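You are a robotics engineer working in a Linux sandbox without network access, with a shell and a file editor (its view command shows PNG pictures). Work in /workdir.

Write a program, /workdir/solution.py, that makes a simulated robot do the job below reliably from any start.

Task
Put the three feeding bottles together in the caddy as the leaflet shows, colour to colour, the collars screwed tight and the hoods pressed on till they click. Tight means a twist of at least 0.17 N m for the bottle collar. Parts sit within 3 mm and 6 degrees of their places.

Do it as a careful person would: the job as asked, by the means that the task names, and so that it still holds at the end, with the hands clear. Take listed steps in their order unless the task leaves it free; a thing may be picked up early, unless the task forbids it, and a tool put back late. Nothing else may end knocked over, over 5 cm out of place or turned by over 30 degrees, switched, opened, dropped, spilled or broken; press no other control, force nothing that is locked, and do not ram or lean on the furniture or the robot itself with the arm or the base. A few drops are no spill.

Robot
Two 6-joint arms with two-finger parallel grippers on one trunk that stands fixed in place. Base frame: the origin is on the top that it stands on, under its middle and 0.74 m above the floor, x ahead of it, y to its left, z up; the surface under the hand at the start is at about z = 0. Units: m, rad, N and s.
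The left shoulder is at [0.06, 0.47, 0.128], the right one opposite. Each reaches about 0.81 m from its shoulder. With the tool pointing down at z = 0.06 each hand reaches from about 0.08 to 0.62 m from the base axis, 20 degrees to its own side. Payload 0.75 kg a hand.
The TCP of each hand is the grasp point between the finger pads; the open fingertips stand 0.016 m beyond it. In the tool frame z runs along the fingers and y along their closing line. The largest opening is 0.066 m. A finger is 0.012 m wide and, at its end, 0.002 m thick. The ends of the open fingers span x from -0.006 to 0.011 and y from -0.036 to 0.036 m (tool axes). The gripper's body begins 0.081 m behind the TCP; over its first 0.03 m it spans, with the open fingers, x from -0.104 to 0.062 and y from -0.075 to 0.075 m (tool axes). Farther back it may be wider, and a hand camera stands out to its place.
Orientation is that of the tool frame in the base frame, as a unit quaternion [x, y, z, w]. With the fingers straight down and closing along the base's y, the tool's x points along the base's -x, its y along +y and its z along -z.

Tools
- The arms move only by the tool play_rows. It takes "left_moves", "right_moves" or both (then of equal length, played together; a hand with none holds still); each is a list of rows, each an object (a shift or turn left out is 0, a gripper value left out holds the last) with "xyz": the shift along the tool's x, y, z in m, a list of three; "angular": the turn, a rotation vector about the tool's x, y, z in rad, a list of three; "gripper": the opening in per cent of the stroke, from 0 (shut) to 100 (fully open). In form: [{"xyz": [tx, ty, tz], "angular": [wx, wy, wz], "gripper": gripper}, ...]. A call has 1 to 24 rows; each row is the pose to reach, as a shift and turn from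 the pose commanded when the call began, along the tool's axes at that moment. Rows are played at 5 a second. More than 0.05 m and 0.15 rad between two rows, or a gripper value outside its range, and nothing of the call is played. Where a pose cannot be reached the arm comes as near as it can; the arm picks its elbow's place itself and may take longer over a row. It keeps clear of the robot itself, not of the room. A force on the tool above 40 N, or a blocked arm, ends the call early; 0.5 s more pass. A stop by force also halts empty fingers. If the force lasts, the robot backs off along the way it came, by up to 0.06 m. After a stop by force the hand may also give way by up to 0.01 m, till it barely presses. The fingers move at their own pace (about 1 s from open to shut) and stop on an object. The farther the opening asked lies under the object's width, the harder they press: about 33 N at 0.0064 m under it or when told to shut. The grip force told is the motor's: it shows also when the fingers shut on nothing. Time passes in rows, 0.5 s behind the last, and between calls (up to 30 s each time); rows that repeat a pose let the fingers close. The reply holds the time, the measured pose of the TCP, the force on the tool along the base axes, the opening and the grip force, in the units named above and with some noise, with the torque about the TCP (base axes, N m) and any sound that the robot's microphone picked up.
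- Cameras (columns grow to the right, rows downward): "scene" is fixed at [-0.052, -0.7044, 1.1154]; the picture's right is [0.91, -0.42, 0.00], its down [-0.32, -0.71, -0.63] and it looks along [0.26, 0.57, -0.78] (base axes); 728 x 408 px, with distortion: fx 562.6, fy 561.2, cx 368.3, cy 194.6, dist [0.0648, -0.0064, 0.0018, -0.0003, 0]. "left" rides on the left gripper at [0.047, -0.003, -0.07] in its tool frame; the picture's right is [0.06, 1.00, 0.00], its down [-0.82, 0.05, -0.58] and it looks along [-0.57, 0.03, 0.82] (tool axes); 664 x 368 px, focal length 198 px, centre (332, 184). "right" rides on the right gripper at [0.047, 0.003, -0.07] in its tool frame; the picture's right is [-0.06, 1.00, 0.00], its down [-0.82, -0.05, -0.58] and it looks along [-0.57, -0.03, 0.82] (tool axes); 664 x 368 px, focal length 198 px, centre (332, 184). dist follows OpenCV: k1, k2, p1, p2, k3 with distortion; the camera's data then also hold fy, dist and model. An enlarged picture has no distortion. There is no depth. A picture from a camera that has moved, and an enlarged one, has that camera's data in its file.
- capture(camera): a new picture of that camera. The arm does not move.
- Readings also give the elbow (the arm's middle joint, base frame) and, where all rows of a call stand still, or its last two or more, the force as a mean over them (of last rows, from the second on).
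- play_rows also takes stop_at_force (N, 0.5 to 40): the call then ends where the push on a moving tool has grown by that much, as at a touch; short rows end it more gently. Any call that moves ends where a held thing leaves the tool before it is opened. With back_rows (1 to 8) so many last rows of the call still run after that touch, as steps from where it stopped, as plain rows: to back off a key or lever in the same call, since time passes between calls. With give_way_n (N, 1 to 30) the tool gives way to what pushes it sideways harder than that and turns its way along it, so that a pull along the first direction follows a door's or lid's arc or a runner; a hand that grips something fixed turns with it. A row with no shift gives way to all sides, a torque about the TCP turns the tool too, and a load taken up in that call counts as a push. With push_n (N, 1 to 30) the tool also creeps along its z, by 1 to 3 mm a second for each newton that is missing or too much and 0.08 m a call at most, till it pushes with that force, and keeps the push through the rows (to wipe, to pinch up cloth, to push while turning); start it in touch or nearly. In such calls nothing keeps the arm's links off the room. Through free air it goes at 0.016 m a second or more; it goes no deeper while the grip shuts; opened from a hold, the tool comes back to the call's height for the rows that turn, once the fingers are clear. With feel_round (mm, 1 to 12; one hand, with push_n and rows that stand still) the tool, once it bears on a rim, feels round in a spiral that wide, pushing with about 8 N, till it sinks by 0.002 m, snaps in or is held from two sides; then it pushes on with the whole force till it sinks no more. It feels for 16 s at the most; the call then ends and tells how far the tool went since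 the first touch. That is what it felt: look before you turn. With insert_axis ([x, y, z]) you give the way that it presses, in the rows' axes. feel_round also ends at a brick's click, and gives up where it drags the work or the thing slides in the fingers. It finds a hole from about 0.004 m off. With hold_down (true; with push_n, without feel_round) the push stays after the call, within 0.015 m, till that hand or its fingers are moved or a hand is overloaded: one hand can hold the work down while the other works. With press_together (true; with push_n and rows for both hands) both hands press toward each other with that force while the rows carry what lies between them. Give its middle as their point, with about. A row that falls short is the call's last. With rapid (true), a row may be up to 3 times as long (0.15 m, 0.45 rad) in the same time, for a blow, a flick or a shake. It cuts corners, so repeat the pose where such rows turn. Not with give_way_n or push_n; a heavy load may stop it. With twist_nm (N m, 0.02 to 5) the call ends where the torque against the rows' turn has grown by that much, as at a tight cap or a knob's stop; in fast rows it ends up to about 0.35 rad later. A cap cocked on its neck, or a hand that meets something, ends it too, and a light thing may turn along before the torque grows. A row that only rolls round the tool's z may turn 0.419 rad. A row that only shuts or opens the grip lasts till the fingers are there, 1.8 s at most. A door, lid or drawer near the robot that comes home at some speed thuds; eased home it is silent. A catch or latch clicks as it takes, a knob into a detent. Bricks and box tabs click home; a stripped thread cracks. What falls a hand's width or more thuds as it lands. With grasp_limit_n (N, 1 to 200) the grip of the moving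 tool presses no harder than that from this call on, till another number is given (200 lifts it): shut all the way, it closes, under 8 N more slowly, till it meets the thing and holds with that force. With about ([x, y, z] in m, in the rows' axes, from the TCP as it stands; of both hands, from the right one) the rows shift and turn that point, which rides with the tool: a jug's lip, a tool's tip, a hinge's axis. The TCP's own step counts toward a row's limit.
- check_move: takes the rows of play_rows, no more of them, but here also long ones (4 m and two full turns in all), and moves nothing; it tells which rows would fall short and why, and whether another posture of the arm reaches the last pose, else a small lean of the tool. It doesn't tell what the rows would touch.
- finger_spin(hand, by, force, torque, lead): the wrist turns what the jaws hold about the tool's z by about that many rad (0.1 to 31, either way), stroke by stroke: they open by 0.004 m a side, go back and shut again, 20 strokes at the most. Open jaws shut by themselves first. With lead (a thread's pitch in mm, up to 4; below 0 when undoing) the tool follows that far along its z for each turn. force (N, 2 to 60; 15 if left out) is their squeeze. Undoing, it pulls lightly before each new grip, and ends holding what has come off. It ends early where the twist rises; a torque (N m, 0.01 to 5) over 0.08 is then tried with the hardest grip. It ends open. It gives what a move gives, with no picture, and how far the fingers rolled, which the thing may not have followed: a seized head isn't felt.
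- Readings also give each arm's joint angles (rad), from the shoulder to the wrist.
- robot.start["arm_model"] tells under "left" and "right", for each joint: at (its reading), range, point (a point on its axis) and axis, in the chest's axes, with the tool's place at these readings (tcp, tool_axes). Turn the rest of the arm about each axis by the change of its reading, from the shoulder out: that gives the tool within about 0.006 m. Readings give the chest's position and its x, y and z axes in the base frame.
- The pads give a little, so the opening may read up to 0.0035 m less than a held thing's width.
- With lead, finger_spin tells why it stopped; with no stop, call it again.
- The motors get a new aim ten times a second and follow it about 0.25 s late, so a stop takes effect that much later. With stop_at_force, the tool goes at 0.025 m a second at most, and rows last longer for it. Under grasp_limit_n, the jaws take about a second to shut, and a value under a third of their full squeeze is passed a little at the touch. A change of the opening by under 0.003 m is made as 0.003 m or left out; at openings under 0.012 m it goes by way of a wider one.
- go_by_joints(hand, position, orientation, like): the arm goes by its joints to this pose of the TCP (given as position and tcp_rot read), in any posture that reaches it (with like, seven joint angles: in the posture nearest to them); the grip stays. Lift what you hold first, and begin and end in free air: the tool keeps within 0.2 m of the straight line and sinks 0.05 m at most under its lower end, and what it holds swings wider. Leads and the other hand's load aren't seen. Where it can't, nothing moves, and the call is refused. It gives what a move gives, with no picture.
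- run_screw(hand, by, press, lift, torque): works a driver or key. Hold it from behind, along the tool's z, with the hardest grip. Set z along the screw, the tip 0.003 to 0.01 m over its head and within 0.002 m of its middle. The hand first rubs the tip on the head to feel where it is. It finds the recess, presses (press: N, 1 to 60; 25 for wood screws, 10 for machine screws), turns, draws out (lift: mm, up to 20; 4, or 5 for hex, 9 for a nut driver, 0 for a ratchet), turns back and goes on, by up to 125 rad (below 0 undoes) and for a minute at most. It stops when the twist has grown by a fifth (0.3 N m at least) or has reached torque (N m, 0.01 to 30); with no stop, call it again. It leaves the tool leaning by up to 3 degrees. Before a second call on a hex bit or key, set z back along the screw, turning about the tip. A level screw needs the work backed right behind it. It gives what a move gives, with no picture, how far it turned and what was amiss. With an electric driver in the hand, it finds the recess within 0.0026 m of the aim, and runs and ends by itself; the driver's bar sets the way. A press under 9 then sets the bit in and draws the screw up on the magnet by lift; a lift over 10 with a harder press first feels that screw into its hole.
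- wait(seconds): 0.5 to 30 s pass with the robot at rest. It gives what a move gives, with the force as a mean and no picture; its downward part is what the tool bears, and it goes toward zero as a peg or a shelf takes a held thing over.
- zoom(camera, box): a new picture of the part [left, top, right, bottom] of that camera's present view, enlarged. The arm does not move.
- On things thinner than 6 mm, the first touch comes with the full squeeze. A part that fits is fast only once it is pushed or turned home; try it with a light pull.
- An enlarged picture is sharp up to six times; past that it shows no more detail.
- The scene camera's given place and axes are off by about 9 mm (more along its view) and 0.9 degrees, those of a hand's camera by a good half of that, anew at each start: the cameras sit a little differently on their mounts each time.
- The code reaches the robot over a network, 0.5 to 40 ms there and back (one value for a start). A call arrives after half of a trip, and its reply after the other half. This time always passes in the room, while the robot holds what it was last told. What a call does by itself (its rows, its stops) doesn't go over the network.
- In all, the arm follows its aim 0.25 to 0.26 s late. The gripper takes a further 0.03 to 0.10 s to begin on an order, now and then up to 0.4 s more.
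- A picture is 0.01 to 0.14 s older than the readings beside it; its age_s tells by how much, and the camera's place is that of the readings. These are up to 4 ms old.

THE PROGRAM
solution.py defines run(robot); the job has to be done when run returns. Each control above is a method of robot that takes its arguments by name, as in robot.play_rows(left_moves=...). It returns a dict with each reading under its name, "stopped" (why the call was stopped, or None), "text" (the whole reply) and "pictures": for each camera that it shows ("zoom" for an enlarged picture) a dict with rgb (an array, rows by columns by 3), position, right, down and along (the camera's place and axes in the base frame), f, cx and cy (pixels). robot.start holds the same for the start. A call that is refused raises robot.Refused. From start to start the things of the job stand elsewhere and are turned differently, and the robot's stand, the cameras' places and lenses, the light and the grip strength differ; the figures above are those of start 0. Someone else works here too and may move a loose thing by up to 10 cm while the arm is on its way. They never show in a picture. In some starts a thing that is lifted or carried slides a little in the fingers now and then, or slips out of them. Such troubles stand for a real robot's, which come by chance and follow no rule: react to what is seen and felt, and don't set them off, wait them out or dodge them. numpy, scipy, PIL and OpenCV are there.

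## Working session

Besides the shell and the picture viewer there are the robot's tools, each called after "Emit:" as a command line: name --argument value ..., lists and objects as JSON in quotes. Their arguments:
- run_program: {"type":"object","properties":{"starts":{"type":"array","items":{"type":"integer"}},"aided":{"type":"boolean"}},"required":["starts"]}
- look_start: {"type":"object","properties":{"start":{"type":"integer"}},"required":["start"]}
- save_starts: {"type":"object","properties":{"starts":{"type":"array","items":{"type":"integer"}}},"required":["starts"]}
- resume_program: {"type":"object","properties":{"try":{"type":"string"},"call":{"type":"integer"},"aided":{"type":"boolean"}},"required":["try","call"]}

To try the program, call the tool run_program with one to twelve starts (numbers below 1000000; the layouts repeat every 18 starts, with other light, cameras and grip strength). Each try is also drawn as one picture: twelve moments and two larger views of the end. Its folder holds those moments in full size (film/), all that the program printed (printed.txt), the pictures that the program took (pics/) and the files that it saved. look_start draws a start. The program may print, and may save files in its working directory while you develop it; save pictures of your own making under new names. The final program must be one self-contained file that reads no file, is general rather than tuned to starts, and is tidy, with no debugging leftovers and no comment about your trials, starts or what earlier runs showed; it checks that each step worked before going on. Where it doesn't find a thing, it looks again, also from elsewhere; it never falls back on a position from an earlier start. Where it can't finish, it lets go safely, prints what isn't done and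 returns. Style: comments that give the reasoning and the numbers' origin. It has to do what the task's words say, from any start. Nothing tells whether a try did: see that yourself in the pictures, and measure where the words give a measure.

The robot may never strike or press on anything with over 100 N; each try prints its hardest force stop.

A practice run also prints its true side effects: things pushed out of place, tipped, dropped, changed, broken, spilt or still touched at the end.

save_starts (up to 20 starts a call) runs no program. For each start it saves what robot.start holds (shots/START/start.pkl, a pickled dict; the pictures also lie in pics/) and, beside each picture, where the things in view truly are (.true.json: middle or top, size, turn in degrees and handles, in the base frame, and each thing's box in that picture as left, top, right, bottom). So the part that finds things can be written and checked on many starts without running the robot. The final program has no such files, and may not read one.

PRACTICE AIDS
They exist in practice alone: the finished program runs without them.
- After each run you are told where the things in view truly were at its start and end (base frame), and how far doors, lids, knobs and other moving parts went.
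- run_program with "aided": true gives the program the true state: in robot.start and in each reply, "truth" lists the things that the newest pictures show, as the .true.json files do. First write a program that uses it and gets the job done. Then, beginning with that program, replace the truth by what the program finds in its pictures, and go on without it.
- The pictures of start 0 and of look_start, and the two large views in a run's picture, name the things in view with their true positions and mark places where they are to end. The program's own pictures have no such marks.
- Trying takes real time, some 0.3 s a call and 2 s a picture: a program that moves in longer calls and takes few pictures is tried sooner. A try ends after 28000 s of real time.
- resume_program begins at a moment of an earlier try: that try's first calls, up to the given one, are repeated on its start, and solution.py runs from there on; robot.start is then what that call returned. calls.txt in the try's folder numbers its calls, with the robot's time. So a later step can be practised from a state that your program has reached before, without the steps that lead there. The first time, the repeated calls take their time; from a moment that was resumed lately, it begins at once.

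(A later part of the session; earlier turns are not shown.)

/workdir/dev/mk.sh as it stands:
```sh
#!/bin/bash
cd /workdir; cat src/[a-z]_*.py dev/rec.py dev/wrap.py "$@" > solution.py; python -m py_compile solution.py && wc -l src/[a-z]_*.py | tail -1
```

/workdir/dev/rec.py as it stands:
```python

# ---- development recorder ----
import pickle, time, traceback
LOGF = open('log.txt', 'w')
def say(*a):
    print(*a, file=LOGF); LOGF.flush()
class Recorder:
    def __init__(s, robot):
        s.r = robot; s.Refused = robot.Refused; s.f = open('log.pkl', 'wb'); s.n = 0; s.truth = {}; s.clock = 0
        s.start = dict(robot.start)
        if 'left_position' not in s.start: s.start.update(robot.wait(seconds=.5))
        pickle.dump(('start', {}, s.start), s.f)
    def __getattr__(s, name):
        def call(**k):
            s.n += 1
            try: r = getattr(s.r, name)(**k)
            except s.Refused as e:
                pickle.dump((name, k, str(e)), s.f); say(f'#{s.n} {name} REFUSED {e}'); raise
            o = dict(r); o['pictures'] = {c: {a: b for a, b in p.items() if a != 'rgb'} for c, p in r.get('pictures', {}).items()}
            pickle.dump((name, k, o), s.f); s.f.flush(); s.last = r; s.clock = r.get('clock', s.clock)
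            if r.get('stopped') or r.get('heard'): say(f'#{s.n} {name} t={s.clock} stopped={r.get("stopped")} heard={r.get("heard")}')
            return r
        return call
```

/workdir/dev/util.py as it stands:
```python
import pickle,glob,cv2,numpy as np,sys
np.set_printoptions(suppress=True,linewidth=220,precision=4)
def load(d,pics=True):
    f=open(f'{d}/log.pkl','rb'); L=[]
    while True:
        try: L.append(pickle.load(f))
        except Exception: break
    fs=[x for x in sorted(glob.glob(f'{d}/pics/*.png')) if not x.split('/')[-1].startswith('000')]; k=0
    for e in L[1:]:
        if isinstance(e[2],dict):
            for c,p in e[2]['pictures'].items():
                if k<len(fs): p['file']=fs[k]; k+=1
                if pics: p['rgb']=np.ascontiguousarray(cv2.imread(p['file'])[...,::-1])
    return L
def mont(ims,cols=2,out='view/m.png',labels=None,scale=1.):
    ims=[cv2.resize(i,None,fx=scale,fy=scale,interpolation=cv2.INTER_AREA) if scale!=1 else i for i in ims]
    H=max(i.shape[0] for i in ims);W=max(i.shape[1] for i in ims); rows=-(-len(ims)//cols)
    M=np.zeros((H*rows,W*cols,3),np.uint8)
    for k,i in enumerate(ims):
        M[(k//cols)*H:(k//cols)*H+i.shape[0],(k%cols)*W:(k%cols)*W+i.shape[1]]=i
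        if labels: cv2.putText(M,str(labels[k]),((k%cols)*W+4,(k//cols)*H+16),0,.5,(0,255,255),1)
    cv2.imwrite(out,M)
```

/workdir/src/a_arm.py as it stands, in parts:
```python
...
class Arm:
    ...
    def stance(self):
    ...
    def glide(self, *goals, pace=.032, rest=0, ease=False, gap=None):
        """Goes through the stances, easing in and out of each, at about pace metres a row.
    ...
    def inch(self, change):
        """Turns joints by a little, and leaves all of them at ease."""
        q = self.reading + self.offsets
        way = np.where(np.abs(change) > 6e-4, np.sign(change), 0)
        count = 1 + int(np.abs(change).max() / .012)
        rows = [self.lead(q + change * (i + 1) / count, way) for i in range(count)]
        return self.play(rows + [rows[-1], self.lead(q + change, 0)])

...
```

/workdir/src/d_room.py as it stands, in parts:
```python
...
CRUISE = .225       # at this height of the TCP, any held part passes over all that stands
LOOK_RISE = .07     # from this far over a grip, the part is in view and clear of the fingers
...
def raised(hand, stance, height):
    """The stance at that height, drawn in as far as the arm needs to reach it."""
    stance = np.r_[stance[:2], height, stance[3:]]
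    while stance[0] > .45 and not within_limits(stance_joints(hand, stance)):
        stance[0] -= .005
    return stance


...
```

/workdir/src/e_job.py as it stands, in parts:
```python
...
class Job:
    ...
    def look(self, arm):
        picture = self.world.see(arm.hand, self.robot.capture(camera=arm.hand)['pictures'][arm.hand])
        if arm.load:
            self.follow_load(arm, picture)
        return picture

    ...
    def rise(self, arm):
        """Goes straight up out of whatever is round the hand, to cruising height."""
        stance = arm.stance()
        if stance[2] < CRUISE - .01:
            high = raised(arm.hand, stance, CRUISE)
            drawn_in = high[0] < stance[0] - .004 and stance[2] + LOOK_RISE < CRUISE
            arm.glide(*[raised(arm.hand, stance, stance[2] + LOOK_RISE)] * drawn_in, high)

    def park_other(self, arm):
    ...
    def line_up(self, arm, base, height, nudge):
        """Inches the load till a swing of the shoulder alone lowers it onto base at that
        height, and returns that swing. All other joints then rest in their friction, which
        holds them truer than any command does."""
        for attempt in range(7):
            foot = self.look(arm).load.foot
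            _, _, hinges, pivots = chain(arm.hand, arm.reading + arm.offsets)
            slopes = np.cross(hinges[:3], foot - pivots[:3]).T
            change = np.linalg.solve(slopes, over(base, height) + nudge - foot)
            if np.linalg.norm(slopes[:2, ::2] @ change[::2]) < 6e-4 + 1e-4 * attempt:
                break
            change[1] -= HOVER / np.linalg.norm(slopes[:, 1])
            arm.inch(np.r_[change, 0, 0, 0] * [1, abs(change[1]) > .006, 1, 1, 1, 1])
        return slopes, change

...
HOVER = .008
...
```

Emit:
run_program --starts '[0,16]' --aided true

```text
start 0: the program crashed; ended at 0 s after 0 calls; force stops 0; side effects: none; picture: runs/016_start0/film.png
truly, at the start (base frame, m): bottle caddy middle [0.355, 0.124, 0.017], turned -91.0 degrees; vented feeding bottle middle [0.299, 0.473, 0.056], turned 53.0 degrees; bottle vent middle [0.303, 0.569, 0.016], turned -146.0 degrees; bottle teat middle [0.259, 0.317, 0.019], turned 61.0 degrees; vented feeding bottle middle [0.132, 0.209, 0.056], turned -174.0 degrees; bottle vent middle [0.533, 0.414, 0.016], turned 44.0 degrees; bottle teat middle [0.45, 0.142, 0.019], turned 94.0 degrees; vented feeding bottle middle [0.233, 0.213, 0.056], turned 45.0 degrees; bottle vent middle [0.475, 0.33, 0.016], turned 27.0 degrees; bottle teat middle [0.441, -0.225, 0.019], turned -172.0 degrees; bottle collar middle [0.23, 0.004, 0.013], turned 131.0 degrees; bottle hood middle [0.529, 0.072, 0.025], turned -20.0 degrees; bottle collar middle [0.535, -0.15, 0.013], turned 141.0 degrees; bottle hood middle [0.341, -0.204, 0.025], turned 63.0 degrees; bottle collar middle [0.511, -0.242, 0.013], turned 114.0 degrees; bottle hood middle [0.356, -0.328, 0.025], turned -66.0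 degrees
truly, at the end (base frame, m): bottle caddy middle [0.355, 0.124, 0.017], turned -91.0 degrees; vented feeding bottle middle [0.299, 0.473, 0.056], turned 53.0 degrees; bottle vent middle [0.303, 0.569, 0.016], turned -146.0 degrees; bottle teat middle [0.259, 0.317, 0.019], turned 61.0 degrees; vented feeding bottle middle [0.132, 0.209, 0.056], turned -174.0 degrees; bottle vent middle [0.533, 0.414, 0.016], turned 44.0 degrees; bottle teat middle [0.45, 0.142, 0.019], turned 94.0 degrees; vented feeding bottle middle [0.233, 0.213, 0.056], turned 45.0 degrees; bottle vent middle [0.475, 0.33, 0.016], turned 27.0 degrees; bottle teat middle [0.441, -0.225, 0.019], turned -172.0 degrees; bottle collar middle [0.23, 0.004, 0.013], turned 131.0 degrees; bottle hood middle [0.529, 0.072, 0.025], turned -20.0 degrees; bottle collar middle [0.535, -0.15, 0.013], turned 141.0 degrees; bottle hood middle [0.341, -0.204, 0.025], turned 63.0 degrees; bottle collar middle [0.511, -0.242, 0.013], turned 114.0 degrees; bottle hood middle [0.356, -0.328, 0.025], turned -66.0 degrees
Traceback (most recent call last):
  File "solution.py", line 1402, in run
    try: _run(rec)
         ~~~~^^^^^
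  File "solution.py", line 1319, in run
    Job(robot).assemble()
    ~~~~~~~~~~~~~~~~~~~^^
  File "solution.py", line 1295, in assemble
    self.survey()
    ~~~~~~~~~~~^^
  File "solution.py", line 1361, in g
    try: r=f(s,*a,**k)
           ~^^^^^^^^^^
  File "solution.py", line 992, in survey
    self.park_other(arm)
    ~~~~~~~~~~~~~~~^^^^^
  File "solution.py", line 1036, in park_other
    self.rise(other)
    ~~~~~~~~~^^^^^^^
  File "solution.py", line 1031, in rise
    arm.glide(*[raised(arm.hand, stance, stance[2] + LOOK_RISE)] * drawn_in, high)
               ~~~~~~~~~~~~~~~~~~~~~~~~~~~~~~~~~~~~~~~~~~~~~~~~~~^~~~~~~~~~
TypeError: can't multiply sequence by non-int of type 'numpy.bool'

start 16: the program crashed; ended at 0 s after 0 calls; force stops 0; side effects: none; picture: runs/016_start16/film.png
truly, at the start (base frame, m): bottle caddy middle [0.243, 0.094, 0.017], turned 142.0 degrees; vented feeding bottle middle [0.28, 0.394, 0.056], turned 147.0 degrees; bottle vent middle [0.481, 0.226, 0.016], turned -23.0 degrees; bottle teat middle [0.539, 0.107, 0.019], turned -103.0 degrees; vented feeding bottle middle [0.248, 0.305, 0.056], turned 2.0 degrees; bottle vent middle [0.571, 0.352, 0.016], turned 89.0 degrees; bottle teat middle [0.465, 0.103, 0.019], turned -29.0 degrees; vented feeding bottle middle [0.37, 0.287, 0.056], turned -122.0 degrees; bottle vent middle [0.473, 0.396, 0.016], turned -123.0 degrees; bottle teat middle [0.308, -0.162, 0.019], turned -170.0 degrees; bottle collar middle [0.435, -0.346, 0.013], turned 77.0 degrees; bottle hood middle [0.228, -0.251, 0.025], turned -153.0 degrees; bottle collar middle [0.441, 0.0, 0.013], turned -102.0 degrees; bottle hood middle [0.557, 0.012, 0.025], turned 178.0 degrees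; bottle collar middle [0.598, -0.179, 0.013], turned 51.0 degrees; bottle hood middle [0.542, -0.423, 0.025], turned -4.0 degrees
truly, at the end (base frame, m): bottle caddy middle [0.243, 0.094, 0.017], turned 142.0 degrees; vented feeding bottle middle [0.28, 0.394, 0.056], turned 147.0 degrees; bottle vent middle [0.481, 0.226, 0.016], turned -23.0 degrees; bottle teat middle [0.539, 0.107, 0.019], turned -103.0 degrees; vented feeding bottle middle [0.248, 0.305, 0.056], turned 2.0 degrees; bottle vent middle [0.571, 0.352, 0.016], turned 89.0 degrees; bottle teat middle [0.465, 0.103, 0.019], turned -29.0 degrees; vented feeding bottle middle [0.37, 0.287, 0.056], turned -122.0 degrees; bottle vent middle [0.473, 0.396, 0.016], turned -123.0 degrees; bottle teat middle [0.308, -0.162, 0.019], turned -170.0 degrees; bottle collar middle [0.435, -0.346, 0.013], turned 77.0 degrees; bottle hood middle [0.228, -0.251, 0.025], turned -153.0 degrees; bottle collar middle [0.441, 0.0, 0.013], turned -102.0 degrees; bottle hood middle [0.557, 0.012, 0.025], turned 178.0 degrees; bottle collar middle [0.598, -0.179, 0.013], turned 51.0 degrees; bottle hood middle [0.542, -0.423, 0.025], turned -4.0 degrees
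Traceback (most recent call last):
  File "solution.py", line 1402, in run
    try: _run(rec)
         ~~~~^^^^^
  File "solution.py", line 1319, in run
    Job(robot).assemble()
    ~~~~~~~~~~~~~~~~~~~^^
  File "solution.py", line 1295, in assemble
    self.survey()
    ~~~~~~~~~~~^^
  File "solution.py", line 1361, in g
    try: r=f(s,*a,**k)
           ~^^^^^^^^^^
  File "solution.py", line 992, in survey
    self.park_other(arm)
    ~~~~~~~~~~~~~~~^^^^^
  File "solution.py", line 1036, in park_other
    self.rise(other)
    ~~~~~~~~~^^^^^^^
  File "solution.py", line 1031, in rise
    arm.glide(*[raised(arm.hand, stance, stance[2] + LOOK_RISE)] * drawn_in, high)
               ~~~~~~~~~~~~~~~~~~~~~~~~~~~~~~~~~~~~~~~~~~~~~~~~~~^~~~~~~~~~
TypeError: can't multiply sequence by non-int of type 'numpy.bool'
```

```bash
cd /workdir && python - <<'E'
p='/workdir/src/e_job.py'; s=open(p).read()
s=s.replace('''            high = raised(arm.hand, stance, CRUISE)
            drawn_in = high[0] < stance[0] - .004 and stance[2] + LOOK_RISE < CRUISE
            arm.glide(*[raised(arm.hand, stance, stance[2] + LOOK_RISE)] * drawn_in, high)
''','''            route = [raised(arm.hand, stance, CRUISE)]
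            if route[0][0] < stance[0] - .004 and stance[2] + LOOK_RISE < CRUISE:
                route.insert(0, raised(arm.hand, stance, stance[2] + LOOK_RISE))
            arm.glide(*route)
''')
s=s.replace("change[1] -= HOVER / np.linalg.norm(slopes[:, 1])\n            arm.inch(np.r_[change, 0, 0, 0] * [1, abs(change[1]) > .006, 1, 1, 1, 1])","sink = change[1] - HOVER / np.linalg.norm(slopes[:, 1])\n            arm.inch(np.array([change[0], sink if abs(sink) > .007 else 0, change[2], 0, 0, 0]))")
s=s.replace('''            foot = self.look(arm).load.foot
''','''            foot = self.look(arm).load.foot
''').replace("< 6e-4 + 1e-4 * attempt:","< 6e-4 + 1e-4 * attempt or attempt == 6:")
open(p,'w').write(s)
E
dev/mk.sh
```

```text
 1320 total
```

Emit:
run_program --starts '[0]' --aided true

```text
start 0: the program crashed; ended at 462 s after 290 calls; force stops 0; side effects: none; picture: runs/017_start0/film.png
truly, at the start (base frame, m): bottle caddy middle [0.355, 0.124, 0.017], turned -91.0 degrees; vented feeding bottle middle [0.299, 0.473, 0.056], turned 53.0 degrees; bottle vent middle [0.303, 0.569, 0.016], turned -146.0 degrees; bottle teat middle [0.259, 0.317, 0.019], turned 61.0 degrees; vented feeding bottle middle [0.132, 0.209, 0.056], turned -174.0 degrees; bottle vent middle [0.533, 0.414, 0.016], turned 44.0 degrees; bottle teat middle [0.45, 0.142, 0.019], turned 94.0 degrees; vented feeding bottle middle [0.233, 0.213, 0.056], turned 45.0 degrees; bottle vent middle [0.475, 0.33, 0.016], turned 27.0 degrees; bottle teat middle [0.441, -0.225, 0.019], turned -172.0 degrees; bottle collar middle [0.23, 0.004, 0.013], turned 131.0 degrees; bottle hood middle [0.529, 0.072, 0.025], turned -20.0 degrees; bottle collar middle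 [0.535, -0.15, 0.013], turned 141.0 degrees; bottle hood middle [0.341, -0.204, 0.025], turned 63.0 degrees; bottle collar middle [0.511, -0.242, 0.013], turned 114.0 degrees; bottle hood middle [0.356, -0.328, 0.025], turned -66.0 degrees
truly, at the end (base frame, m): bottle caddy middle [0.354, 0.126, 0.017], turned -91.0 degrees; vented feeding bottle middle [0.354, 0.221, 0.061], turned 10.0 degrees; bottle vent middle [0.354, 0.221, 0.113], turned 153.0 degrees; bottle teat middle [0.354, 0.221, 0.143], turned 62.0 degrees; vented feeding bottle middle [0.353, 0.126, 0.061], turned -107.0 degrees; bottle vent middle [0.353, 0.126, 0.113], turned 3.0 degrees; bottle teat middle [0.45, 0.142, 0.019], turned 94.0 degrees; vented feeding bottle middle [0.353, 0.031, 0.061], turned 46.0 degrees; bottle vent middle [0.352, 0.03, 0.113], turned -9.0 degrees; bottle teat middle [0.352, 0.03, 0.143], turned -142.0 degrees; bottle collar middle [0.23, 0.004, 0.013], turned 131.0 degrees; bottle hood middle [0.529, 0.072, 0.025], turned -20.0 degrees; bottle collar middle [0.535, -0.15, 0.013], turned 141.0 degrees; bottle hood middle [0.341, -0.204, 0.025], turned 63.0 degrees; bottle collar middle [0.511, -0.242, 0.013], turned 114.0 degrees; bottle hood middle [0.356, -0.328, 0.025], turned -66.0 degrees
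the orange bottle does not go in
Traceback (most recent call last):
  File "solution.py", line 1403, in run
    try: _run(rec)
         ~~~~^^^^^
  File "solution.py", line 1320, in run
    Job(robot).assemble()
    ~~~~~~~~~~~~~~~~~~~^^
  File "solution.py", line 1304, in assemble
    self.add_part(kind, rings)
    ~~~~~~~~~~~~~^^^^^^^^^^^^^
  File "solution.py", line 1278, in add_part
    self.take(self.arms[hand], part, stance)
    ~~~~~~~~~^^^^^^^^^^^^^^^^^^^^^^^^^^^^^^^
  File "solution.py", line 1362, in g
    try: r=f(s,*a,**k)
           ~^^^^^^^^^^
  File "solution.py", line 1099, in take
    arm.glide(stance + [0, 0, rise, 0, 0], rest=2, gap=opening(part))
    ~~~~~~~~~^^^^^^^^^^^^^^^^^^^^^^^^^^^^^^^^^^^^^^^^^^^^^^^^^^^^^^^^
  File "solution.py", line 192, in glide
    return self.play(commands, [gap] * len(commands))
           ~~~~~~~~~^^^^^^^^^^^^^^^^^^^^^^^^^^^^^^^^^
  File "solution.py", line 164, in play
    reply = self.robot.play_rows(**{self.hand + '_moves': rows}, **options)
  File "solution.py", line 1336, in call
    try: r = getattr(s.r, name)(**k)
             ~~~~~~~~~~~~~~~~~~^^^^^
Refused: row 4 steps farther than a row can; nothing moved
```

```bash
cd /workdir; cut -c1-190 runs/017_start0/log.txt | head -125
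```

```text
#0 t=0 SURVEY
  #7 look z=0.300 seen 12/12
  #9 look z=0.295 seen 11/16
  #11 look z=0.291 seen 10/16
  #13 look z=0.283 seen 13/16
  #16 look z=0.269 seen 4/15
  #18 look z=0.301 seen 10/16
  #20 look z=0.304 seen 12/16 | hood T[341 -204 0] y63 t0 e[3 -5 -0]
  #22 look z=0.288 seen 10/16
  #24 look z=0.278 seen 16/17
  #27 look z=0.268 seen 4/17
#28 t=53.9 TAKE left orange bottle[0.136 0.208 0.000] [0.27 -1.29 0.08 0.00 0.25]
  #30 look z=0.224 seen 11/18 | bottle UNSEEN T[132 209 0] y-174 t0 e[3 -1 0]
  #32 look z=0.145 seen 11/18 | bottle T[132 209 0] y-174 t0 e[3 -0 0]
  #34 grip 200 p [135.8 209.9 76.9] gap 0.0499 F [1.2, -2.5, 0.6] M [-0.05, 0.13, 0.07]
#35 t=68.7 PUT left orange ring[0.358 0.122 -0.000]
  #38 look z=0.224 seen 5/17 gap 0.0492 load [15.3 -1.8 72.1] tilt [-2.0 1.8] z=149.5 off [2.7 -0.8] ring seen TRUE off [1 0] TRUE z=145 tilt 0 err [4 -3 4]
  #40 look z=0.116 seen 4/17 gap 0.0492 load [15.3 -1.8 72.1] tilt [-0.1 -0.2] z=42.5 off [1.5 0.6] ring seen TRUE off [2 0] TRUE z=36 tilt 3 err [2 -1 6]
  #41 inch [-3.4 0.0 -3.8] got [0.0 0.0 -2.0 0.0 -5.0 7.0] F [0.7, 0.0, -2.3]
  #42 look z=0.117 seen 4/17 gap 0.0492 load [15.3 -1.8 72.1] tilt [-0.4 0.0] z=43.4 off [2.4 -0.4] ring seen TRUE off [3 -1] TRUE z=37 tilt 3 err [2 -1 6]
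  #43 inch [-3.3 0.0 0.4] got [-1.0 0.0 0.0 1.0 2.0 -4.0] F [-1.8, 3.8, -3.4]
  #44 look z=0.117 seen 4/18 gap 0.0492 load [15.3 -1.8 72.1] tilt [-0.4 0.1] z=43.2 off [2.1 -1.0] ring unseen TRUE off [2 -1] TRUE z=37 tilt 3 err [3 -2 6]
  #45 inch [-2.0 0.0 1.1] got [0.0 0.0 0.0 2.0 1.0 0.0] F [1.8, -2.6, 0.1]
  #46 look z=0.118 seen 6/18 gap 0.0492 load [15.3 -1.8 72.1] tilt [-0.4 -0.2] z=43.9 off [1.7 -0.5] ring seen TRUE off [2 -1] TRUE z=37 tilt 3 err [2 -1 7]
  #47 inch [-2.2 0.0 -1.4] got [0.0 0.0 0.0 0.0 2.0 0.0] F [-7.1, 6.9, -5.5]
  #48 look z=0.118 seen 7/19 gap 0.0492 load [15.3 -1.8 72.1] tilt [-0.4 -0.2] z=44.3 off [1.8 -0.5] ring seen TRUE off [2 -1] TRUE z=37 tilt 3 err [2 -1 7]
  #49 inch [-2.2 0.0 -1.3] got [0.0 0.0 -4.0 2.0 -3.0 0.0] F [1.2, -2.4, -2.0]
  #50 look z=0.119 seen 5/19 gap 0.0492 load [15.3 -1.8 72.1] tilt [-0.6 0.0] z=44.9 off [3.1 -1.8] ring unseen TRUE off [3 -2] TRUE z=38 tilt 3 err [3 -1 7]
  #51 inch [-2.4 0.0 4.5] got [0.0 0.0 0.0 0.0 1.0 -1.0] F [-0.8, 3.8, -1.2]
  #52 look z=0.119 seen 5/19 gap 0.0492 load [15.3 -1.8 72.1] tilt [-0.6 -0.1] z=45.4 off [3.0 -0.8] ring seen TRUE off [3 -1] TRUE z=38 tilt 3 err [3 -1 7]
  #53 inch [0.0 37.1 0.0] got [-2.0 30.0 0.0 -2.0 -1.0 0.0] F [-1.0, 1.8, 0.1]
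  #56 look z=0.117 seen 3/19 gap 0.0492 load [15.3 -1.8 72.1] tilt [-0.1 -0.1] z=42.0 off [1.7 -1.7] ring unseen TRUE off [1 -2] TRUE z=35 tilt 3 err [3 -1 7]
  #57 inch [-0.4 0.0 2.7] got [-2.0 0.0 0.0 3.0 4.0 -5.0] F [-0.2, 0.9, -1.2]
  #58 look z=0.117 seen 4/19 gap 0.0492 load [15.3 -1.8 72.1] tilt [-0.1 -0.3] z=42.0 off [1.2 -1.1] ring unseen TRUE off [1 -1] TRUE z=35 tilt 3 err [3 -2 7]
  #59 inch [0.0 30.8 0.0] got [2.0 30.0 -7.0 0.0 0.0 0.0] F [-2.0, 3.7, -2.5]
  #62 look z=0.114 seen 7/19 gap 0.0492 load [15.3 -1.8 72.1] tilt [-0.0 -0.4] z=41.2 off [1.6 0.1] ring seen TRUE off [2 -1] TRUE z=34 tilt 3 err [3 -1 7]
  #63 inch [-0.8 0.0 -4.0] got [0.0 0.0 -5.0 1.0 0.0 0.0] F [-2.2, 3.3, -4.0]
  #64 look z=0.116 seen 5/19 gap 0.0492 load [15.3 -1.8 72.1] tilt [-0.2 -0.2] z=42.9 off [3.2 -1.1] ring unseen TRUE off [3 -2] TRUE z=36 tilt 3 err [3 -1 7]
  #65 inch [-1.6 0.0 1.4] got [0.0 0.0 -2.0 2.0 2.0 0.0] F [2.3, -1.9, 1.1]
  #66 look z=0.117 seen 5/19 gap 0.0492 load [15.3 -1.8 72.1] tilt [-0.3 -0.3] z=43.8 off [3.3 -0.8] ring seen TRUE off [3 -2] TRUE z=36 tilt 3 err [3 -1 8]
  #67 inch [-2.4 0.0 0.4] got [-1.0 -2.0 0.0 0.0 0.0 1.0] F [0.4, -0.1, -0.9]
  #68 look z=0.118 seen 6/19 gap 0.0492 load [15.3 -1.8 72.1] tilt [-0.4 -0.4] z=43.9 off [3.0 -1.1] ring seen TRUE off [3 -2] TRUE z=36 tilt 3 err [3 -1 8]
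  #69 inch [0.0 34.8 0.0] got [0.0 28.0 0.0 -3.0 -2.0 2.0] F [-5.3, 5.2, -4.1]
  #72 look z=0.115 seen 4/19 gap 0.0492 load [15.3 -1.8 72.1] tilt [-0.0 -0.2] z=41.1 off [2.6 -1.5] ring unseen TRUE off [3 -3] TRUE z=34 tilt 3 err [2 -1 7]
  #73 inch [-4.3 0.0 7.4] got [-2.0 -2.0 2.0 2.0 6.0 0.0] F [-3.6, 5.6, -3.5]
  #74 look z=0.115 seen 6/19 gap 0.0492 load [15.3 -1.8 72.1] tilt [0.2 -0.6] z=40.8 off [0.2 -1.3] ring seen TRUE off [0 -3] TRUE z=33 tilt 4 err [3 -0 8]
  #75 inch [0.0 27.2 0.0] got [2.0 19.0 0.0 0.0 -2.0 2.0] F [-0.4, 1.2, 0.3]
  #77 look z=0.115 seen 6/19 gap 0.0492 load [15.3 -1.8 72.1] tilt [-0.1 -0.4] z=41.1 off [1.1 -0.2] ring seen TRUE off [1 -1] TRUE z=33 tilt 3 err [3 -1 8]
  #78 inch [0.0 28.2 0.0] got [0.0 21.0 0.0 -1.0 -5.0 2.0] F [-0.9, 1.1, 0.9]
  #80 look z=0.114 seen 6/19 gap 0.0492 load [15.3 -1.8 72.1] tilt [-0.1 -0.2] z=40.7 off [1.7 -0.6] ring seen TRUE off [1 -2] TRUE z=33 tilt 3 err [3 -1 8]
  #81 inch [-3.6 0.0 -2.2] got [-4.0 0.0 0.0 -1.0 0.0 0.0] F [-1.0, 2.1, -3.9]
  #82 look z=0.114 seen 6/19 gap 0.0492 load [15.3 -1.8 72.1] tilt [-0.1 -0.2] z=40.7 off [0.1 -1.6] ring seen TRUE off [0 -3] TRUE z=33 tilt 3 err [3 -1 8]
  #83 inch [0.3 0.0 -3.3] got [0.0 -2.0 -2.0 0.0 -1.0 0.0] F [-2.1, 0.7, -3.3]
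  #84 look z=0.116 seen 5/19 gap 0.0492 load [15.3 -1.8 72.1] tilt [-0.1 -0.1] z=41.2 off [0.4 -2.1] ring seen TRUE off [0 -3] TRUE z=33 tilt 3 err [3 -1 8]
  #85 inch [0.0 30.4 0.0] got [2.0 25.0 -1.0 1.0 -2.0 -2.0] F [1.4, 1.4, -1.1]
#86 SNAG in put: the orange bottle does not go in
#86 t=142.1 RECOVER
#87 t=143.8 SET_DOWN left [0.14 0.12 0.00]
  #89 look z=0.226 seen 5/19 gap 0.0492 load [15.4 -2.2 71.0] tilt [0.0 -0.4] z=151.6 TRUE z=145 tilt 4 err [3 -0 7]
  #91 look z=0.103 seen 2/19 gap 0.0492 load [15.4 -2.2 71.0] tilt [-0.0 -0.1] z=28.6 TRUE z=22 tilt 4 err [3 -1 7]
  #92 release at [139.1 109.9 7.6]
  #93 grip 0.066 p [140.8 111.6 80.3] gap 0.066 F [0.5, 0.3, -0.6] M [0.03, -0.12, -0.07]
#94 t=154.5 TAKE left purple bottle[0.235 0.212 -0.000] [0.31 -0.97 0.08 0.00 0.25]
  #96 look z=0.226 seen 14/20 | bottle UNSEEN T[233 213 0] y45 t0 e[2 -1 -0]
  #98 look z=0.148 seen 14/20 | bottle T[233 213 0] y45 t0 e[2 -1 -0]
  #100 grip 200 p [236.5 211.0 76.8] gap 0.0499 F [-0.3, -1.9, 0.6] M [-0.11, 0.01, 0.04]
#101 t=165.8 PUT left purple ring[0.356 0.028 0.000]
  #104 look z=0.220 seen 4/17 gap 0.0497 load [20.2 -2.6 73.6] tilt [0.3 -0.1] z=143.8 off [2.0 -1.5] ring seen TRUE off [3 -2] TRUE z=144 tilt 0 err [3 -3 -0]
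  #106 look z=0.117 seen 3/17 gap 0.0497 load [20.2 -2.6 73.6] tilt [0.2 0.1] z=40.0 off [2.7 -2.2] ring seen TRUE off [3 -2] TRUE z=40 tilt 0 err [3 -3 0]
  #107 inch [-1.8 -8.4 8.4] got [-4.0 -10.0 12.0 0.0 -2.0 0.0] F [-7.1, 10.6, -6.5]
  #108 look z=0.118 seen 3/17 gap 0.0497 load [20.2 -2.6 73.6] tilt [0.3 -0.1] z=41.4 off [-0.1 -1.1] ring seen TRUE off [-0 -0] TRUE z=41 tilt 0 err [2 -3 0]
  #109 inch [1.3 0.0 -1.6] got [0.0 0.0 -9.0 1.0 0.0 0.0] F [7.3, -10.2, 3.3]
  #110 look z=0.121 seen 3/17 gap 0.0497 load [20.2 -2.6 73.6] tilt [-0.2 0.3] z=44.3 off [2.0 -3.4] ring seen TRUE off [2 -2] TRUE z=44 tilt 1 err [3 -3 0]
  #111 inch [0.4 0.0 8.4] got [0.0 0.0 9.0 0.0 -3.0 0.0] F [4.6, -5.3, 0.8]
  #112 look z=0.118 seen 3/17 gap 0.0497 load [20.2 -2.6 73.6] tilt [-0.0 0.1] z=41.7 off [0.9 -2.0] ring seen TRUE off [1 -1] TRUE z=41 tilt 0 err [2 -3 1]
  #113 inch [0.7 0.0 3.3] got [0.0 0.0 2.0 0.0 5.0 0.0] F [-1.8, 1.9, -3.0]
  #114 look z=0.117 seen 3/17 gap 0.0497 load [20.2 -2.6 73.6] tilt [0.2 -0.2] z=41.5 off [-0.0 -0.6] ring seen TRUE off [-0 -0] TRUE z=41 tilt 0 err [2 -3 0]
  #115 inch [0.7 0.0 -2.9] got [0.0 0.0 -11.0 0.0 2.0 0.0] F [3.0, -4.4, 1.9]
  #116 look z=0.121 seen 3/17 gap 0.0497 load [20.2 -2.6 73.6] tilt [-0.1 0.1] z=44.1 off [1.3 -2.2] ring seen TRUE off [2 -1] TRUE z=44 tilt 0 err [2 -3 0]
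  #117 inch [0.3 0.0 3.5] got [0.0 0.0 6.0 0.0 -4.0 0.0] F [1.0, -1.7, -2.5]
  #118 look z=0.119 seen 3/17 gap 0.0497 load [20.2 -2.6 73.6] tilt [-0.1 0.1] z=43.3 off [1.3 -2.2] ring seen TRUE off [2 -1] TRUE z=42 tilt 0 err [2 -3 1]
  #119 inch [0.0 26.6 0.0] got [0.0 23.0 -2.0 0.0 4.0 -1.0] F [-1.3, 1.4, -1.8]
  #120 release at [353.4 27.7 6.6]
  #121 grip 0.066 p [356.0 28.5 83.4] gap 0.0655 F [-7.0, 9.9, -4.2] M [-0.22, -0.21, -0.03]
  #123 look z=0.224 seen 7/18 | ring T[352 31 0] y-91 t0 e[3 -2 0] | bottle UNSEEN T[353 31 5] y46 t0 e[1 -3 0]
#123 t=193.4 TAKE left green bottle[0.303 0.472 -0.000] [0.24 0.01 0.08 0.00 0.25]
  #125 look z=0.226 seen 6/18 | bottle UNSEEN T[299 473 0] y53 t0 e[4 -1 -0]
  #127 look z=0.148 seen 5/18 | bottle T[299 473 0] y53 t0 e[4 -2 -0]
  #130 grip 200 p [304.6 470.7 76.2] gap 0.0504 F [3.1, -0.9, 0.5] M [0.07, 0.32, 0.0]
#131 t=207.0 PUT left green ring[0.358 0.220 0.000]
  #134 look z=0.224 seen 7/17 gap 0.0504 load [21.0 -2.3 74.3] tilt [0.2 -0.2] z=147.3 off [2.6 3.5] ring seen TRUE off [1 4] TRUE z=147 tilt 0 err [4 -2 0]
  #136 look z=0.118 seen 5/17 gap 0.0504 load [21.0 -2.3 74.3] tilt [0.3 0.0] z=40.9 off [0.2 0.7] ring unseen TRUE off [-1 1] TRUE z=41 tilt 0 err [3 -2 -0]
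  #137 inch [-1.7 0.0 -6.2] got [0.0 0.0 -2.0 0.0 2.0 0.0] F [-5.5, 6.2, -5.8]
  #138 look z=0.119 seen 5/17 gap 0.0504 load [21.0 -2.3 74.3] tilt [0.2 0.1] z=41.7 off [0.5 0.1] ring unseen TRUE off [-1 1] TRUE z=42 tilt 0 err [3 -2 -0]
  #139 inch [-1.0 0.0 -4.8] got [-2.0 0.0 -4.0 0.0 0.0 -2.0] F [-3.0, 2.7, -3.3]
  #140 look z=0.120 seen 5/17 gap 0.0504 load [21.0 -2.3 74.3] tilt [0.1 0.2] z=42.8 off [1.0 -1.1] ring unseen TRUE off [0 0] TRUE z=43 tilt 0 err [3 -3 -0]
  #141 inch [0.0 39.9 0.0] got [0.0 40.0 -1.0 -2.0 -4.0 2.0] F [1.1, -1.4, -0.9]
  #142 release at [356.2 218.4 5.0]
  #143 grip 0.066 p [359.6 219.1 82.7] gap 0.0658 F [-5.1, 3.6, -2.7] M [-0.11, -0.22, 0.0]
  #145 look z=0.225 seen 10/18 | ring UNSEEN T[356 221 0] y-91 t0 e[2 -2 0] | bottle T[354 221 5] y10 t0 e[3 -2 0]
#145 t=227.6 TAKE left orange bottle[0.140 0.112 0.000] [0.37 -1.35 0.08 0.00 0.25]
  #147 look z=0.225 seen 9/18 | bottle UNSEEN T[137 113 0] y179 t0 e[3 -2 0]
  #149 look z=0.145 seen 9/18 | bottle T[137 113 0] y179 t0 e[3 -2 0]
  #152 grip 200 p [141.4 111.9 77.2] gap 0.0492 F [-1.6, 2.6, -0.1] M [-0.26, -0.12, -0.06]
#153 t=239.4 PUT left orange ring[0.356 0.124 0.000]
  #156 look z=0.225 seen 11/17 gap 0.0492 load [19.6 -2.2 73.5] tilt [0.3 0.1] z=149.0 off [-2.5 -1.4] ring seen TRUE off [-4 -1] TRUE z=148 tilt 0 err [4 -3 1]
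  #158 look z=0.120 seen 4/17 gap 0.0492 load [19.6 -2.2 73.5] tilt [0.1 0.3] z=44.1 off [0.4 -1.2] ring unseen TRUE off [-1 -1] TRUE z=44 tilt 0 err [4 -2 0]
  #159 inch [0.8 7.3 -2.6] got [1.0 7.0 -2.0 -4.0 5.0 3.0] F [-6.2, 9.4, -5.1]
  #160 look z=0.117 seen 4/17 gap 0.0492 load [19.6 -2.2 73.5] tilt [0.5 -0.2] z=40.8 off [-0.3 0.2] ring unseen TRUE off [-1 0] TRUE z=40 tilt 0 err [3 -2 1]
  #161 inch [0.3 0.0 -5.7] got [0.0 0.0 -10.0 -2.0 0.0 2.0] F [-0.9, 1.5, -1.4]
  #162 look z=0.120 seen 4/17 gap 0.0492 load [19.6 -2.2 73.5] tilt [0.3 0.2] z=43.6 off [1.1 -2.6] ring unseen TRUE off [0 -3] TRUE z=43 tilt 0 err [3 -2 1]
  #163 inch [1.4 0.0 3.1] got [0.0 0.0 0.0 0.0 5.0 2.0] F [-2.9, 4.8, -1.9]
  #164 look z=0.120 seen 4/17 gap 0.0492 load [19.6 -2.2 73.5] tilt [0.5 -0.1] z=43.6 off [0.9 -1.2] ring unseen TRUE off [0 -1] TRUE z=43 tilt 0 err [3 -2 1]
  #165 inch [0.0 35.4 0.0] got [0.0 31.0 0.0 -3.0 4.0 0.0] F [-5.5, 8.4, -4.7]
  #166 release at [355.9 123.1 7.1]
  #167 grip 0.066 p [356.6 125.5 82.8] gap 0.066 F [-2.2, 2.2, -3.8] M [0.03, -0.08, -0.05]
  #169 look z=0.221 seen 12/18 | ring UNSEEN T[354 126 0] y-91 t0 e[2 -2 0] | bottle T[353 126 5] y-107 t0 e[3 -2 0]
#169 t=262.8 TAKE left vent[0.479 0.328 -0.000] [0.44 -0.33 0.03 0.00 0.25]
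  #171 look z=0.224 seen 6/18 | vent T[475 330 0] y27 t0 e[4 -2 -0]
  #173 look z=0.108 seen 4/18 | vent T[475 330 0] y27 t0 e[4 -2 -0]
  #175 grip 200 p [479.4 327.5 35.0] gap 0.0355 F [-3.2, 1.0, -0.4] M [-0.01, -0.31, -0.03]
#176 t=275.3 PUT left purple ring[0.355 0.029 0.000]
  #179 look z=0.224 seen 7/17 gap 0.0355 load [9.5 -1.9 33.8] tilt [0.1 -0.2] z=188.6 off [0.1 -0.3] bottle unseen TRUE off [-1 -1] TRUE z=188 tilt 0 err [4 -2 1]
  #181 look z=0.161 seen 7/17 gap 0.0355 load [9.5 -1.9 33.8] tilt [-0.1 0.2] z=125.8 off [0.2 -1.1] bottle seen TRUE off [0 -1] TRUE z=125 tilt 0 err [3 -3 1]
  #182 inch [0.7 0.0 3.9] got [0.0 0.0 5.0 0.0 -1.0 0.0] F [4.4, -6.2, 2.3]
```

```bash
cd /workdir && cut -c1-175 runs/017_start0/log.txt | sed -n '126,400p' | grep -v "^    \|File" | awk '!/inch/' | tail -75; ls runs/017_start0/pics | head -20; head -50 runs/017_start0/calls.txt | tail -22
```

```text
  #183 look z=0.159 seen 7/17 gap 0.0355 load [9.5 -1.9 33.8] tilt [0.0 -0.0] z=124.2 off [-0.3 -0.0] bottle seen TRUE off [-1 0] TRUE z=124 tilt 0 err [3 -3 0]
  #185 release at [351.8 29.4 102.5]
  #186 grip 0.053 p [353.6 30.0 137.5] gap 0.0535 F [-2.7, 4.4, -4.9] M [-0.21, -0.19, -0.02]
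  #188 look z=0.222 seen 7/18 | ring T[352 31 0] y-91 t0 e[3 -2 0] | bottle UNSEEN T[353 31 5] y46 t0 e[3 -3 0] | vent T[352 30 97] y-9 t0 e[3 -2 0]
#188 t=293.6 TAKE left vent[0.537 0.412 -0.000] [0.48 -0.12 0.03 0.00 0.25]
  #190 look z=0.225 seen 2/18 | vent T[533 414 0] y44 t0 e[4 -2 -0]
  #192 look z=0.105 seen 1/18 | vent T[533 414 0] y44 t0 e[4 -2 -0]
  #195 grip 200 p [536.6 411.4 35.4] gap 0.0353 F [-5.2, 0.8, 0.8] M [-0.08, -0.3, -0.04]
#196 t=306.8 PUT left orange ring[0.357 0.124 0.000]
  #199 look z=0.223 seen 7/17 gap 0.0353 load [9.0 -1.9 34.3] tilt [-0.0 0.2] z=188.1 off [3.3 -0.3] bottle seen TRUE off [3 0] TRUE z=187 tilt 0 err [3 -2 1]
  #201 look z=0.160 seen 8/17 gap 0.0353 load [9.0 -1.9 34.3] tilt [0.0 0.0] z=125.1 off [2.7 0.1] bottle seen TRUE off [3 0] TRUE z=124 tilt 0 err [3 -2 1]
  #203 look z=0.158 seen 8/17 gap 0.0353 load [9.0 -1.9 34.3] tilt [0.2 -0.3] z=123.5 off [1.0 0.7] bottle seen TRUE off [1 0] TRUE z=122 tilt 1 err [3 -2 1]
  #205 look z=0.158 seen 8/17 gap 0.0353 load [9.0 -1.9 34.3] tilt [0.2 -0.2] z=123.8 off [1.0 0.8] bottle seen TRUE off [1 0] TRUE z=123 tilt 1 err [3 -1 1]
  #207 look z=0.160 seen 8/17 gap 0.0353 load [9.0 -1.9 34.3] tilt [0.1 -0.3] z=124.1 off [0.9 0.4] bottle seen TRUE off [1 0] TRUE z=123 tilt 1 err [3 -2 1]
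  #209 look z=0.159 seen 8/17 gap 0.0353 load [9.0 -1.9 34.3] tilt [0.1 -0.3] z=124.1 off [0.0 -0.3] bottle seen TRUE off [0 -1] TRUE z=123 tilt 1 err [3 -2 1]
  #211 release at [355.5 123.6 102.3]
  #212 grip 0.053 p [357.0 124.6 137.8] gap 0.0533 F [-0.8, 0.4, -0.6] M [-0.24, -0.05, 0.05]
  #214 look z=0.226 seen 11/18 | ring T[354 126 0] y-91 t0 e[2 -2 0] | bottle T[353 126 5] y-107 t0 e[3 -2 0] | vent T[353 126 97] y3 t0 e[3 -3 0]
#214 t=334.0 TAKE left vent[0.307 0.567 0.000] [0.27 0.37 0.03 0.00 0.25]
  #216 look z=0.225 seen 1/18 | vent T[303 569 0] y-146 t0 e[4 -2 0]
  #218 look z=0.107 seen 1/18 | vent T[303 569 0] y-146 t0 e[4 -2 0]
  #220 grip 200 p [308.7 566.8 35.2] gap 0.035 F [-0.2, -1.4, 0.7] M [-0.09, 0.27, 0.0]
#221 t=346.3 PUT left green ring[0.358 0.218 0.000]
  #224 look z=0.224 seen 8/17 gap 0.0350 load [8.7 -2.0 34.6] tilt [0.6 0.0] z=187.6 off [2.9 -0.6] bottle unseen TRUE off [3 0] TRUE z=188 tilt 0 err [3 -3 -0]
  #226 look z=0.162 seen 8/17 gap 0.0350 load [8.7 -2.0 34.6] tilt [0.1 0.3] z=126.5 off [1.7 -1.0] bottle seen TRUE off [2 0] TRUE z=127 tilt 0 err [3 -3 -0]
  #228 look z=0.162 seen 8/17 gap 0.0350 load [8.7 -2.0 34.6] tilt [-0.0 0.1] z=126.6 off [1.4 -0.9] bottle seen TRUE off [1 0] TRUE z=127 tilt 0 err [4 -3 -0]
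  #230 look z=0.162 seen 8/17 gap 0.0350 load [8.7 -2.0 34.6] tilt [0.1 -0.1] z=126.4 off [1.0 -0.2] bottle seen TRUE off [1 0] TRUE z=127 tilt 0 err [3 -2 -1]
  #232 look z=0.162 seen 7/17 gap 0.0350 load [8.7 -2.0 34.6] tilt [0.3 -0.2] z=126.4 off [-0.5 -0.7] bottle seen TRUE off [-1 0] TRUE z=126 tilt 0 err [4 -3 0]
  #234 look z=0.162 seen 8/17 gap 0.0350 load [8.7 -2.0 34.6] tilt [0.3 -0.2] z=126.7 off [-0.3 -0.8] bottle seen TRUE off [0 0] TRUE z=127 tilt 0 err [3 -3 -0]
  #236 release at [356.5 217.4 100.8]
  #237 grip 0.053 p [358.0 218.9 136.8] gap 0.053 F [2.4, -1.2, 1.5] M [0.26, 0.16, -0.03]
  #239 look z=0.225 seen 11/18 | ring UNSEEN T[356 221 0] y-91 t0 e[2 -2 0] | bottle T[354 221 5] y10 t0 e[3 -2 0] | vent T[354 221 97] y153 t0 e[4 -2 0]
#239 t=372.7 TAKE left teat[0.262 0.316 0.000] [0.25 -0.65 0.02 0.00 0.25]
  #241 look z=0.225 seen 11/18 | teat T[259 317 0] y61 t0 e[3 -1 0]
  #243 look z=0.094 seen 9/18 | teat T[259 317 0] y61 t0 e[3 -1 0]
  #245 grip 4 p [261.7 315.7 24.3] gap 0.0238 F [0.4, 1.9, 0.7] M [0.03, 0.08, 0.04]
#246 t=386.6 PUT left green ring[0.358 0.219 0.000]
  #249 look z=0.223 seen 9/17 gap 0.0257 load [5.6 -1.6 22.7] tilt [0.4 -0.3] z=199.7 off [1.3 -0.1] vent seen TRUE off [2 -1] TRUE z=199 tilt 1 err [3 -2 1]
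  #251 look z=0.159 seen 10/17 gap 0.0257 load [5.6 -1.6 22.7] tilt [0.0 0.0] z=135.7 off [2.6 -1.6] vent seen TRUE off [3 -2] TRUE z=135 tilt 1 err [3 -2 1]
  #253 look z=0.159 seen 9/17 gap 0.0257 load [5.6 -1.6 22.7] tilt [-0.1 0.0] z=135.7 off [2.2 -1.4] vent seen TRUE off [2 -2] TRUE z=134 tilt 1 err [4 -2 2]
  #255 look z=0.159 seen 9/17 gap 0.0257 load [6.1 -1.9 23.3] tilt [2.7 -1.7] z=134.4 off [0.9 -0.9] vent seen TRUE off [2 -1] TRUE z=134 tilt 1 err [2 -3 0]
  #257 look z=0.160 seen 9/17 gap 0.0257 load [6.1 -1.9 23.3] tilt [2.6 -1.5] z=135.8 off [0.7 -0.7] vent seen TRUE off [1 -1] TRUE z=135 tilt 1 err [3 -2 1]
  #259 look z=0.158 seen 9/17 gap 0.0257 load [6.1 -1.9 23.3] tilt [2.6 -1.8] z=134.3 off [-0.4 0.9] vent seen TRUE off [0 0] TRUE z=134 tilt 1 err [3 -2 0]
  #260 release at [355.7 218.4 127.3]
  #261 grip 0.053 p [357.4 219.4 151.3] gap 0.0526 F [1.9, -2.8, 0.3] M [0.23, 0.12, 0.01]
  #263 look z=0.223 seen 12/18 | ring T[356 221 0] y-91 t0 e[2 -2 0] | bottle T[354 221 5] y10 t0 e[3 -2 0] | vent UNSEEN T[354 221 97] y153 t0 e[3 -2 0] | teat T[354 221 124]
#263 t=409.9 TAKE right teat[0.442 -0.229 0.000] [0.45 0.56 0.03 0.00 0.37]
  #266 look z=0.227 seen 13/18 | teat T[441 -225 0] y-172 t0 e[1 -4 0]
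  #268 look z=0.095 seen 5/19 | teat T[441 -225 0] y-172 t0 e[1 -4 0]
  #270 grip 4 p [443.1 -227.7 26.0] gap 0.023 F [2.4, 2.3, 0.1] M [-0.17, 0.3, 0.0]
#271 t=427.9 PUT right purple ring[0.355 0.028 0.000]
  #274 look z=0.227 seen 6/17 gap 0.0235 load [11.5 -0.1 21.7] tilt [-0.1 -0.3] z=200.6 off [-0.9 2.1] vent seen TRUE off [-1 2] TRUE z=200 tilt 0 err [4 -2 1]
  #276 look z=0.160 seen 4/17 gap 0.0235 load [11.5 -0.1 21.7] tilt [0.1 0.3] z=135.6 off [-0.7 0.8] vent seen TRUE off [0 1] TRUE z=135 tilt 0 err [3 -2 1]
  #278 look z=0.159 seen 5/17 gap 0.0235 load [11.5 -0.1 21.7] tilt [0.4 0.5] z=134.4 off [-0.8 -0.9] vent seen TRUE off [0 -1] TRUE z=134 tilt 0 err [3 -2 0]
  #280 look z=0.161 seen 5/17 gap 0.0235 load [11.5 -0.1 21.7] tilt [-0.0 0.3] z=136.8 off [-0.3 0.3] vent seen TRUE off [0 1] TRUE z=136 tilt 0 err [3 -3 1]
  #281 release at [354.1 27.7 128.1]
  #282 grip 0.053 p [355.3 30.6 152.5] gap 0.0526 F [2.6, 4.4, 0.6] M [-0.17, -0.02, 0.0]
  #284 look z=0.226 seen 6/18 | ring UNSEEN T[352 31 0] y-91 t0 e[3 -2 0] | bottle UNSEEN T[353 31 5] y46 t0 e[3 -2 0] | vent UNSEEN T[352 30 97] y-9 t0 e[4 -2 0] | teat T[352
#284 t=445.9 TAKE left teat[0.454 0.139 -0.000] [0.51 -0.70 0.03 -1.20 0.37]
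  #289 look z=0.224 seen 11/18 | teat T[450 142 0] y94 t0 e[4 -2 -0]
#290 play_rows REFUSED row 4 steps farther than a row can; nothing moved
Traceback (most recent call last):
Refused: row 4 steps farther than a row can; nothing moved

END 290 calls 460.8 s; real 1075 cpu 126
000_left.json
000_left.png
000_right.json
000_right.png
000_scene.json
000_scene.png
008_left.json
008_left.png
011_left.json
011_left.png
013_left.json
013_left.png
016_left.json
016_left.png
020_left.json
020_left.png
023_right.json
023_right.png
025_right.json
025_right.png
29 62.1 s play_rows
30 62.2 s capture
31 64.9 s play_rows
32 64.9 s capture
33 67.0 s play_rows
34 68.7 s play_rows
35 68.8 s capture
36 71.4 s play_rows
37 74.5 s play_rows
38 74.5 s capture
39 78.5 s play_rows
40 78.6 s capture
41 80.9 s play_rows
42 80.9 s capture
43 83.1 s play_rows
44 83.1 s capture
45 85.7 s play_rows
46 85.7 s capture
47 87.8 s play_rows
48 87.8 s capture
49 90.4 s play_rows
50 90.5 s capture
```

```bash
cd /workdir && cat > dev/pic.py <<'E'
# usage: pic.py run scale x0,y0,x1,y1 cols n1 n2 ...   (n = call numbers of log.txt)
exec(open('dev/util.py').read())
L=load(sys.argv[1],False); sc=float(sys.argv[2]); box=[int(v) for v in sys.argv[3].split(',')]; ims=[]
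for n in sys.argv[5:]:
    p=list(L[int(n)][2]['pictures'].values())[0]; im=cv2.imread(p['file'])[box[1]:box[3],box[0]:box[2]]
    ims.append(cv2.resize(np.clip(im*1.25,0,255).astype(np.uint8),None,fx=sc,fy=sc,interpolation=cv2.INTER_CUBIC))
mont(ims,int(sys.argv[4]),labels=sys.argv[5:])
E
python dev/pic.py runs/017_start0 2.2 200,0,464,300 3 35 38 40 101 104 106
```

```text
(no output)
```

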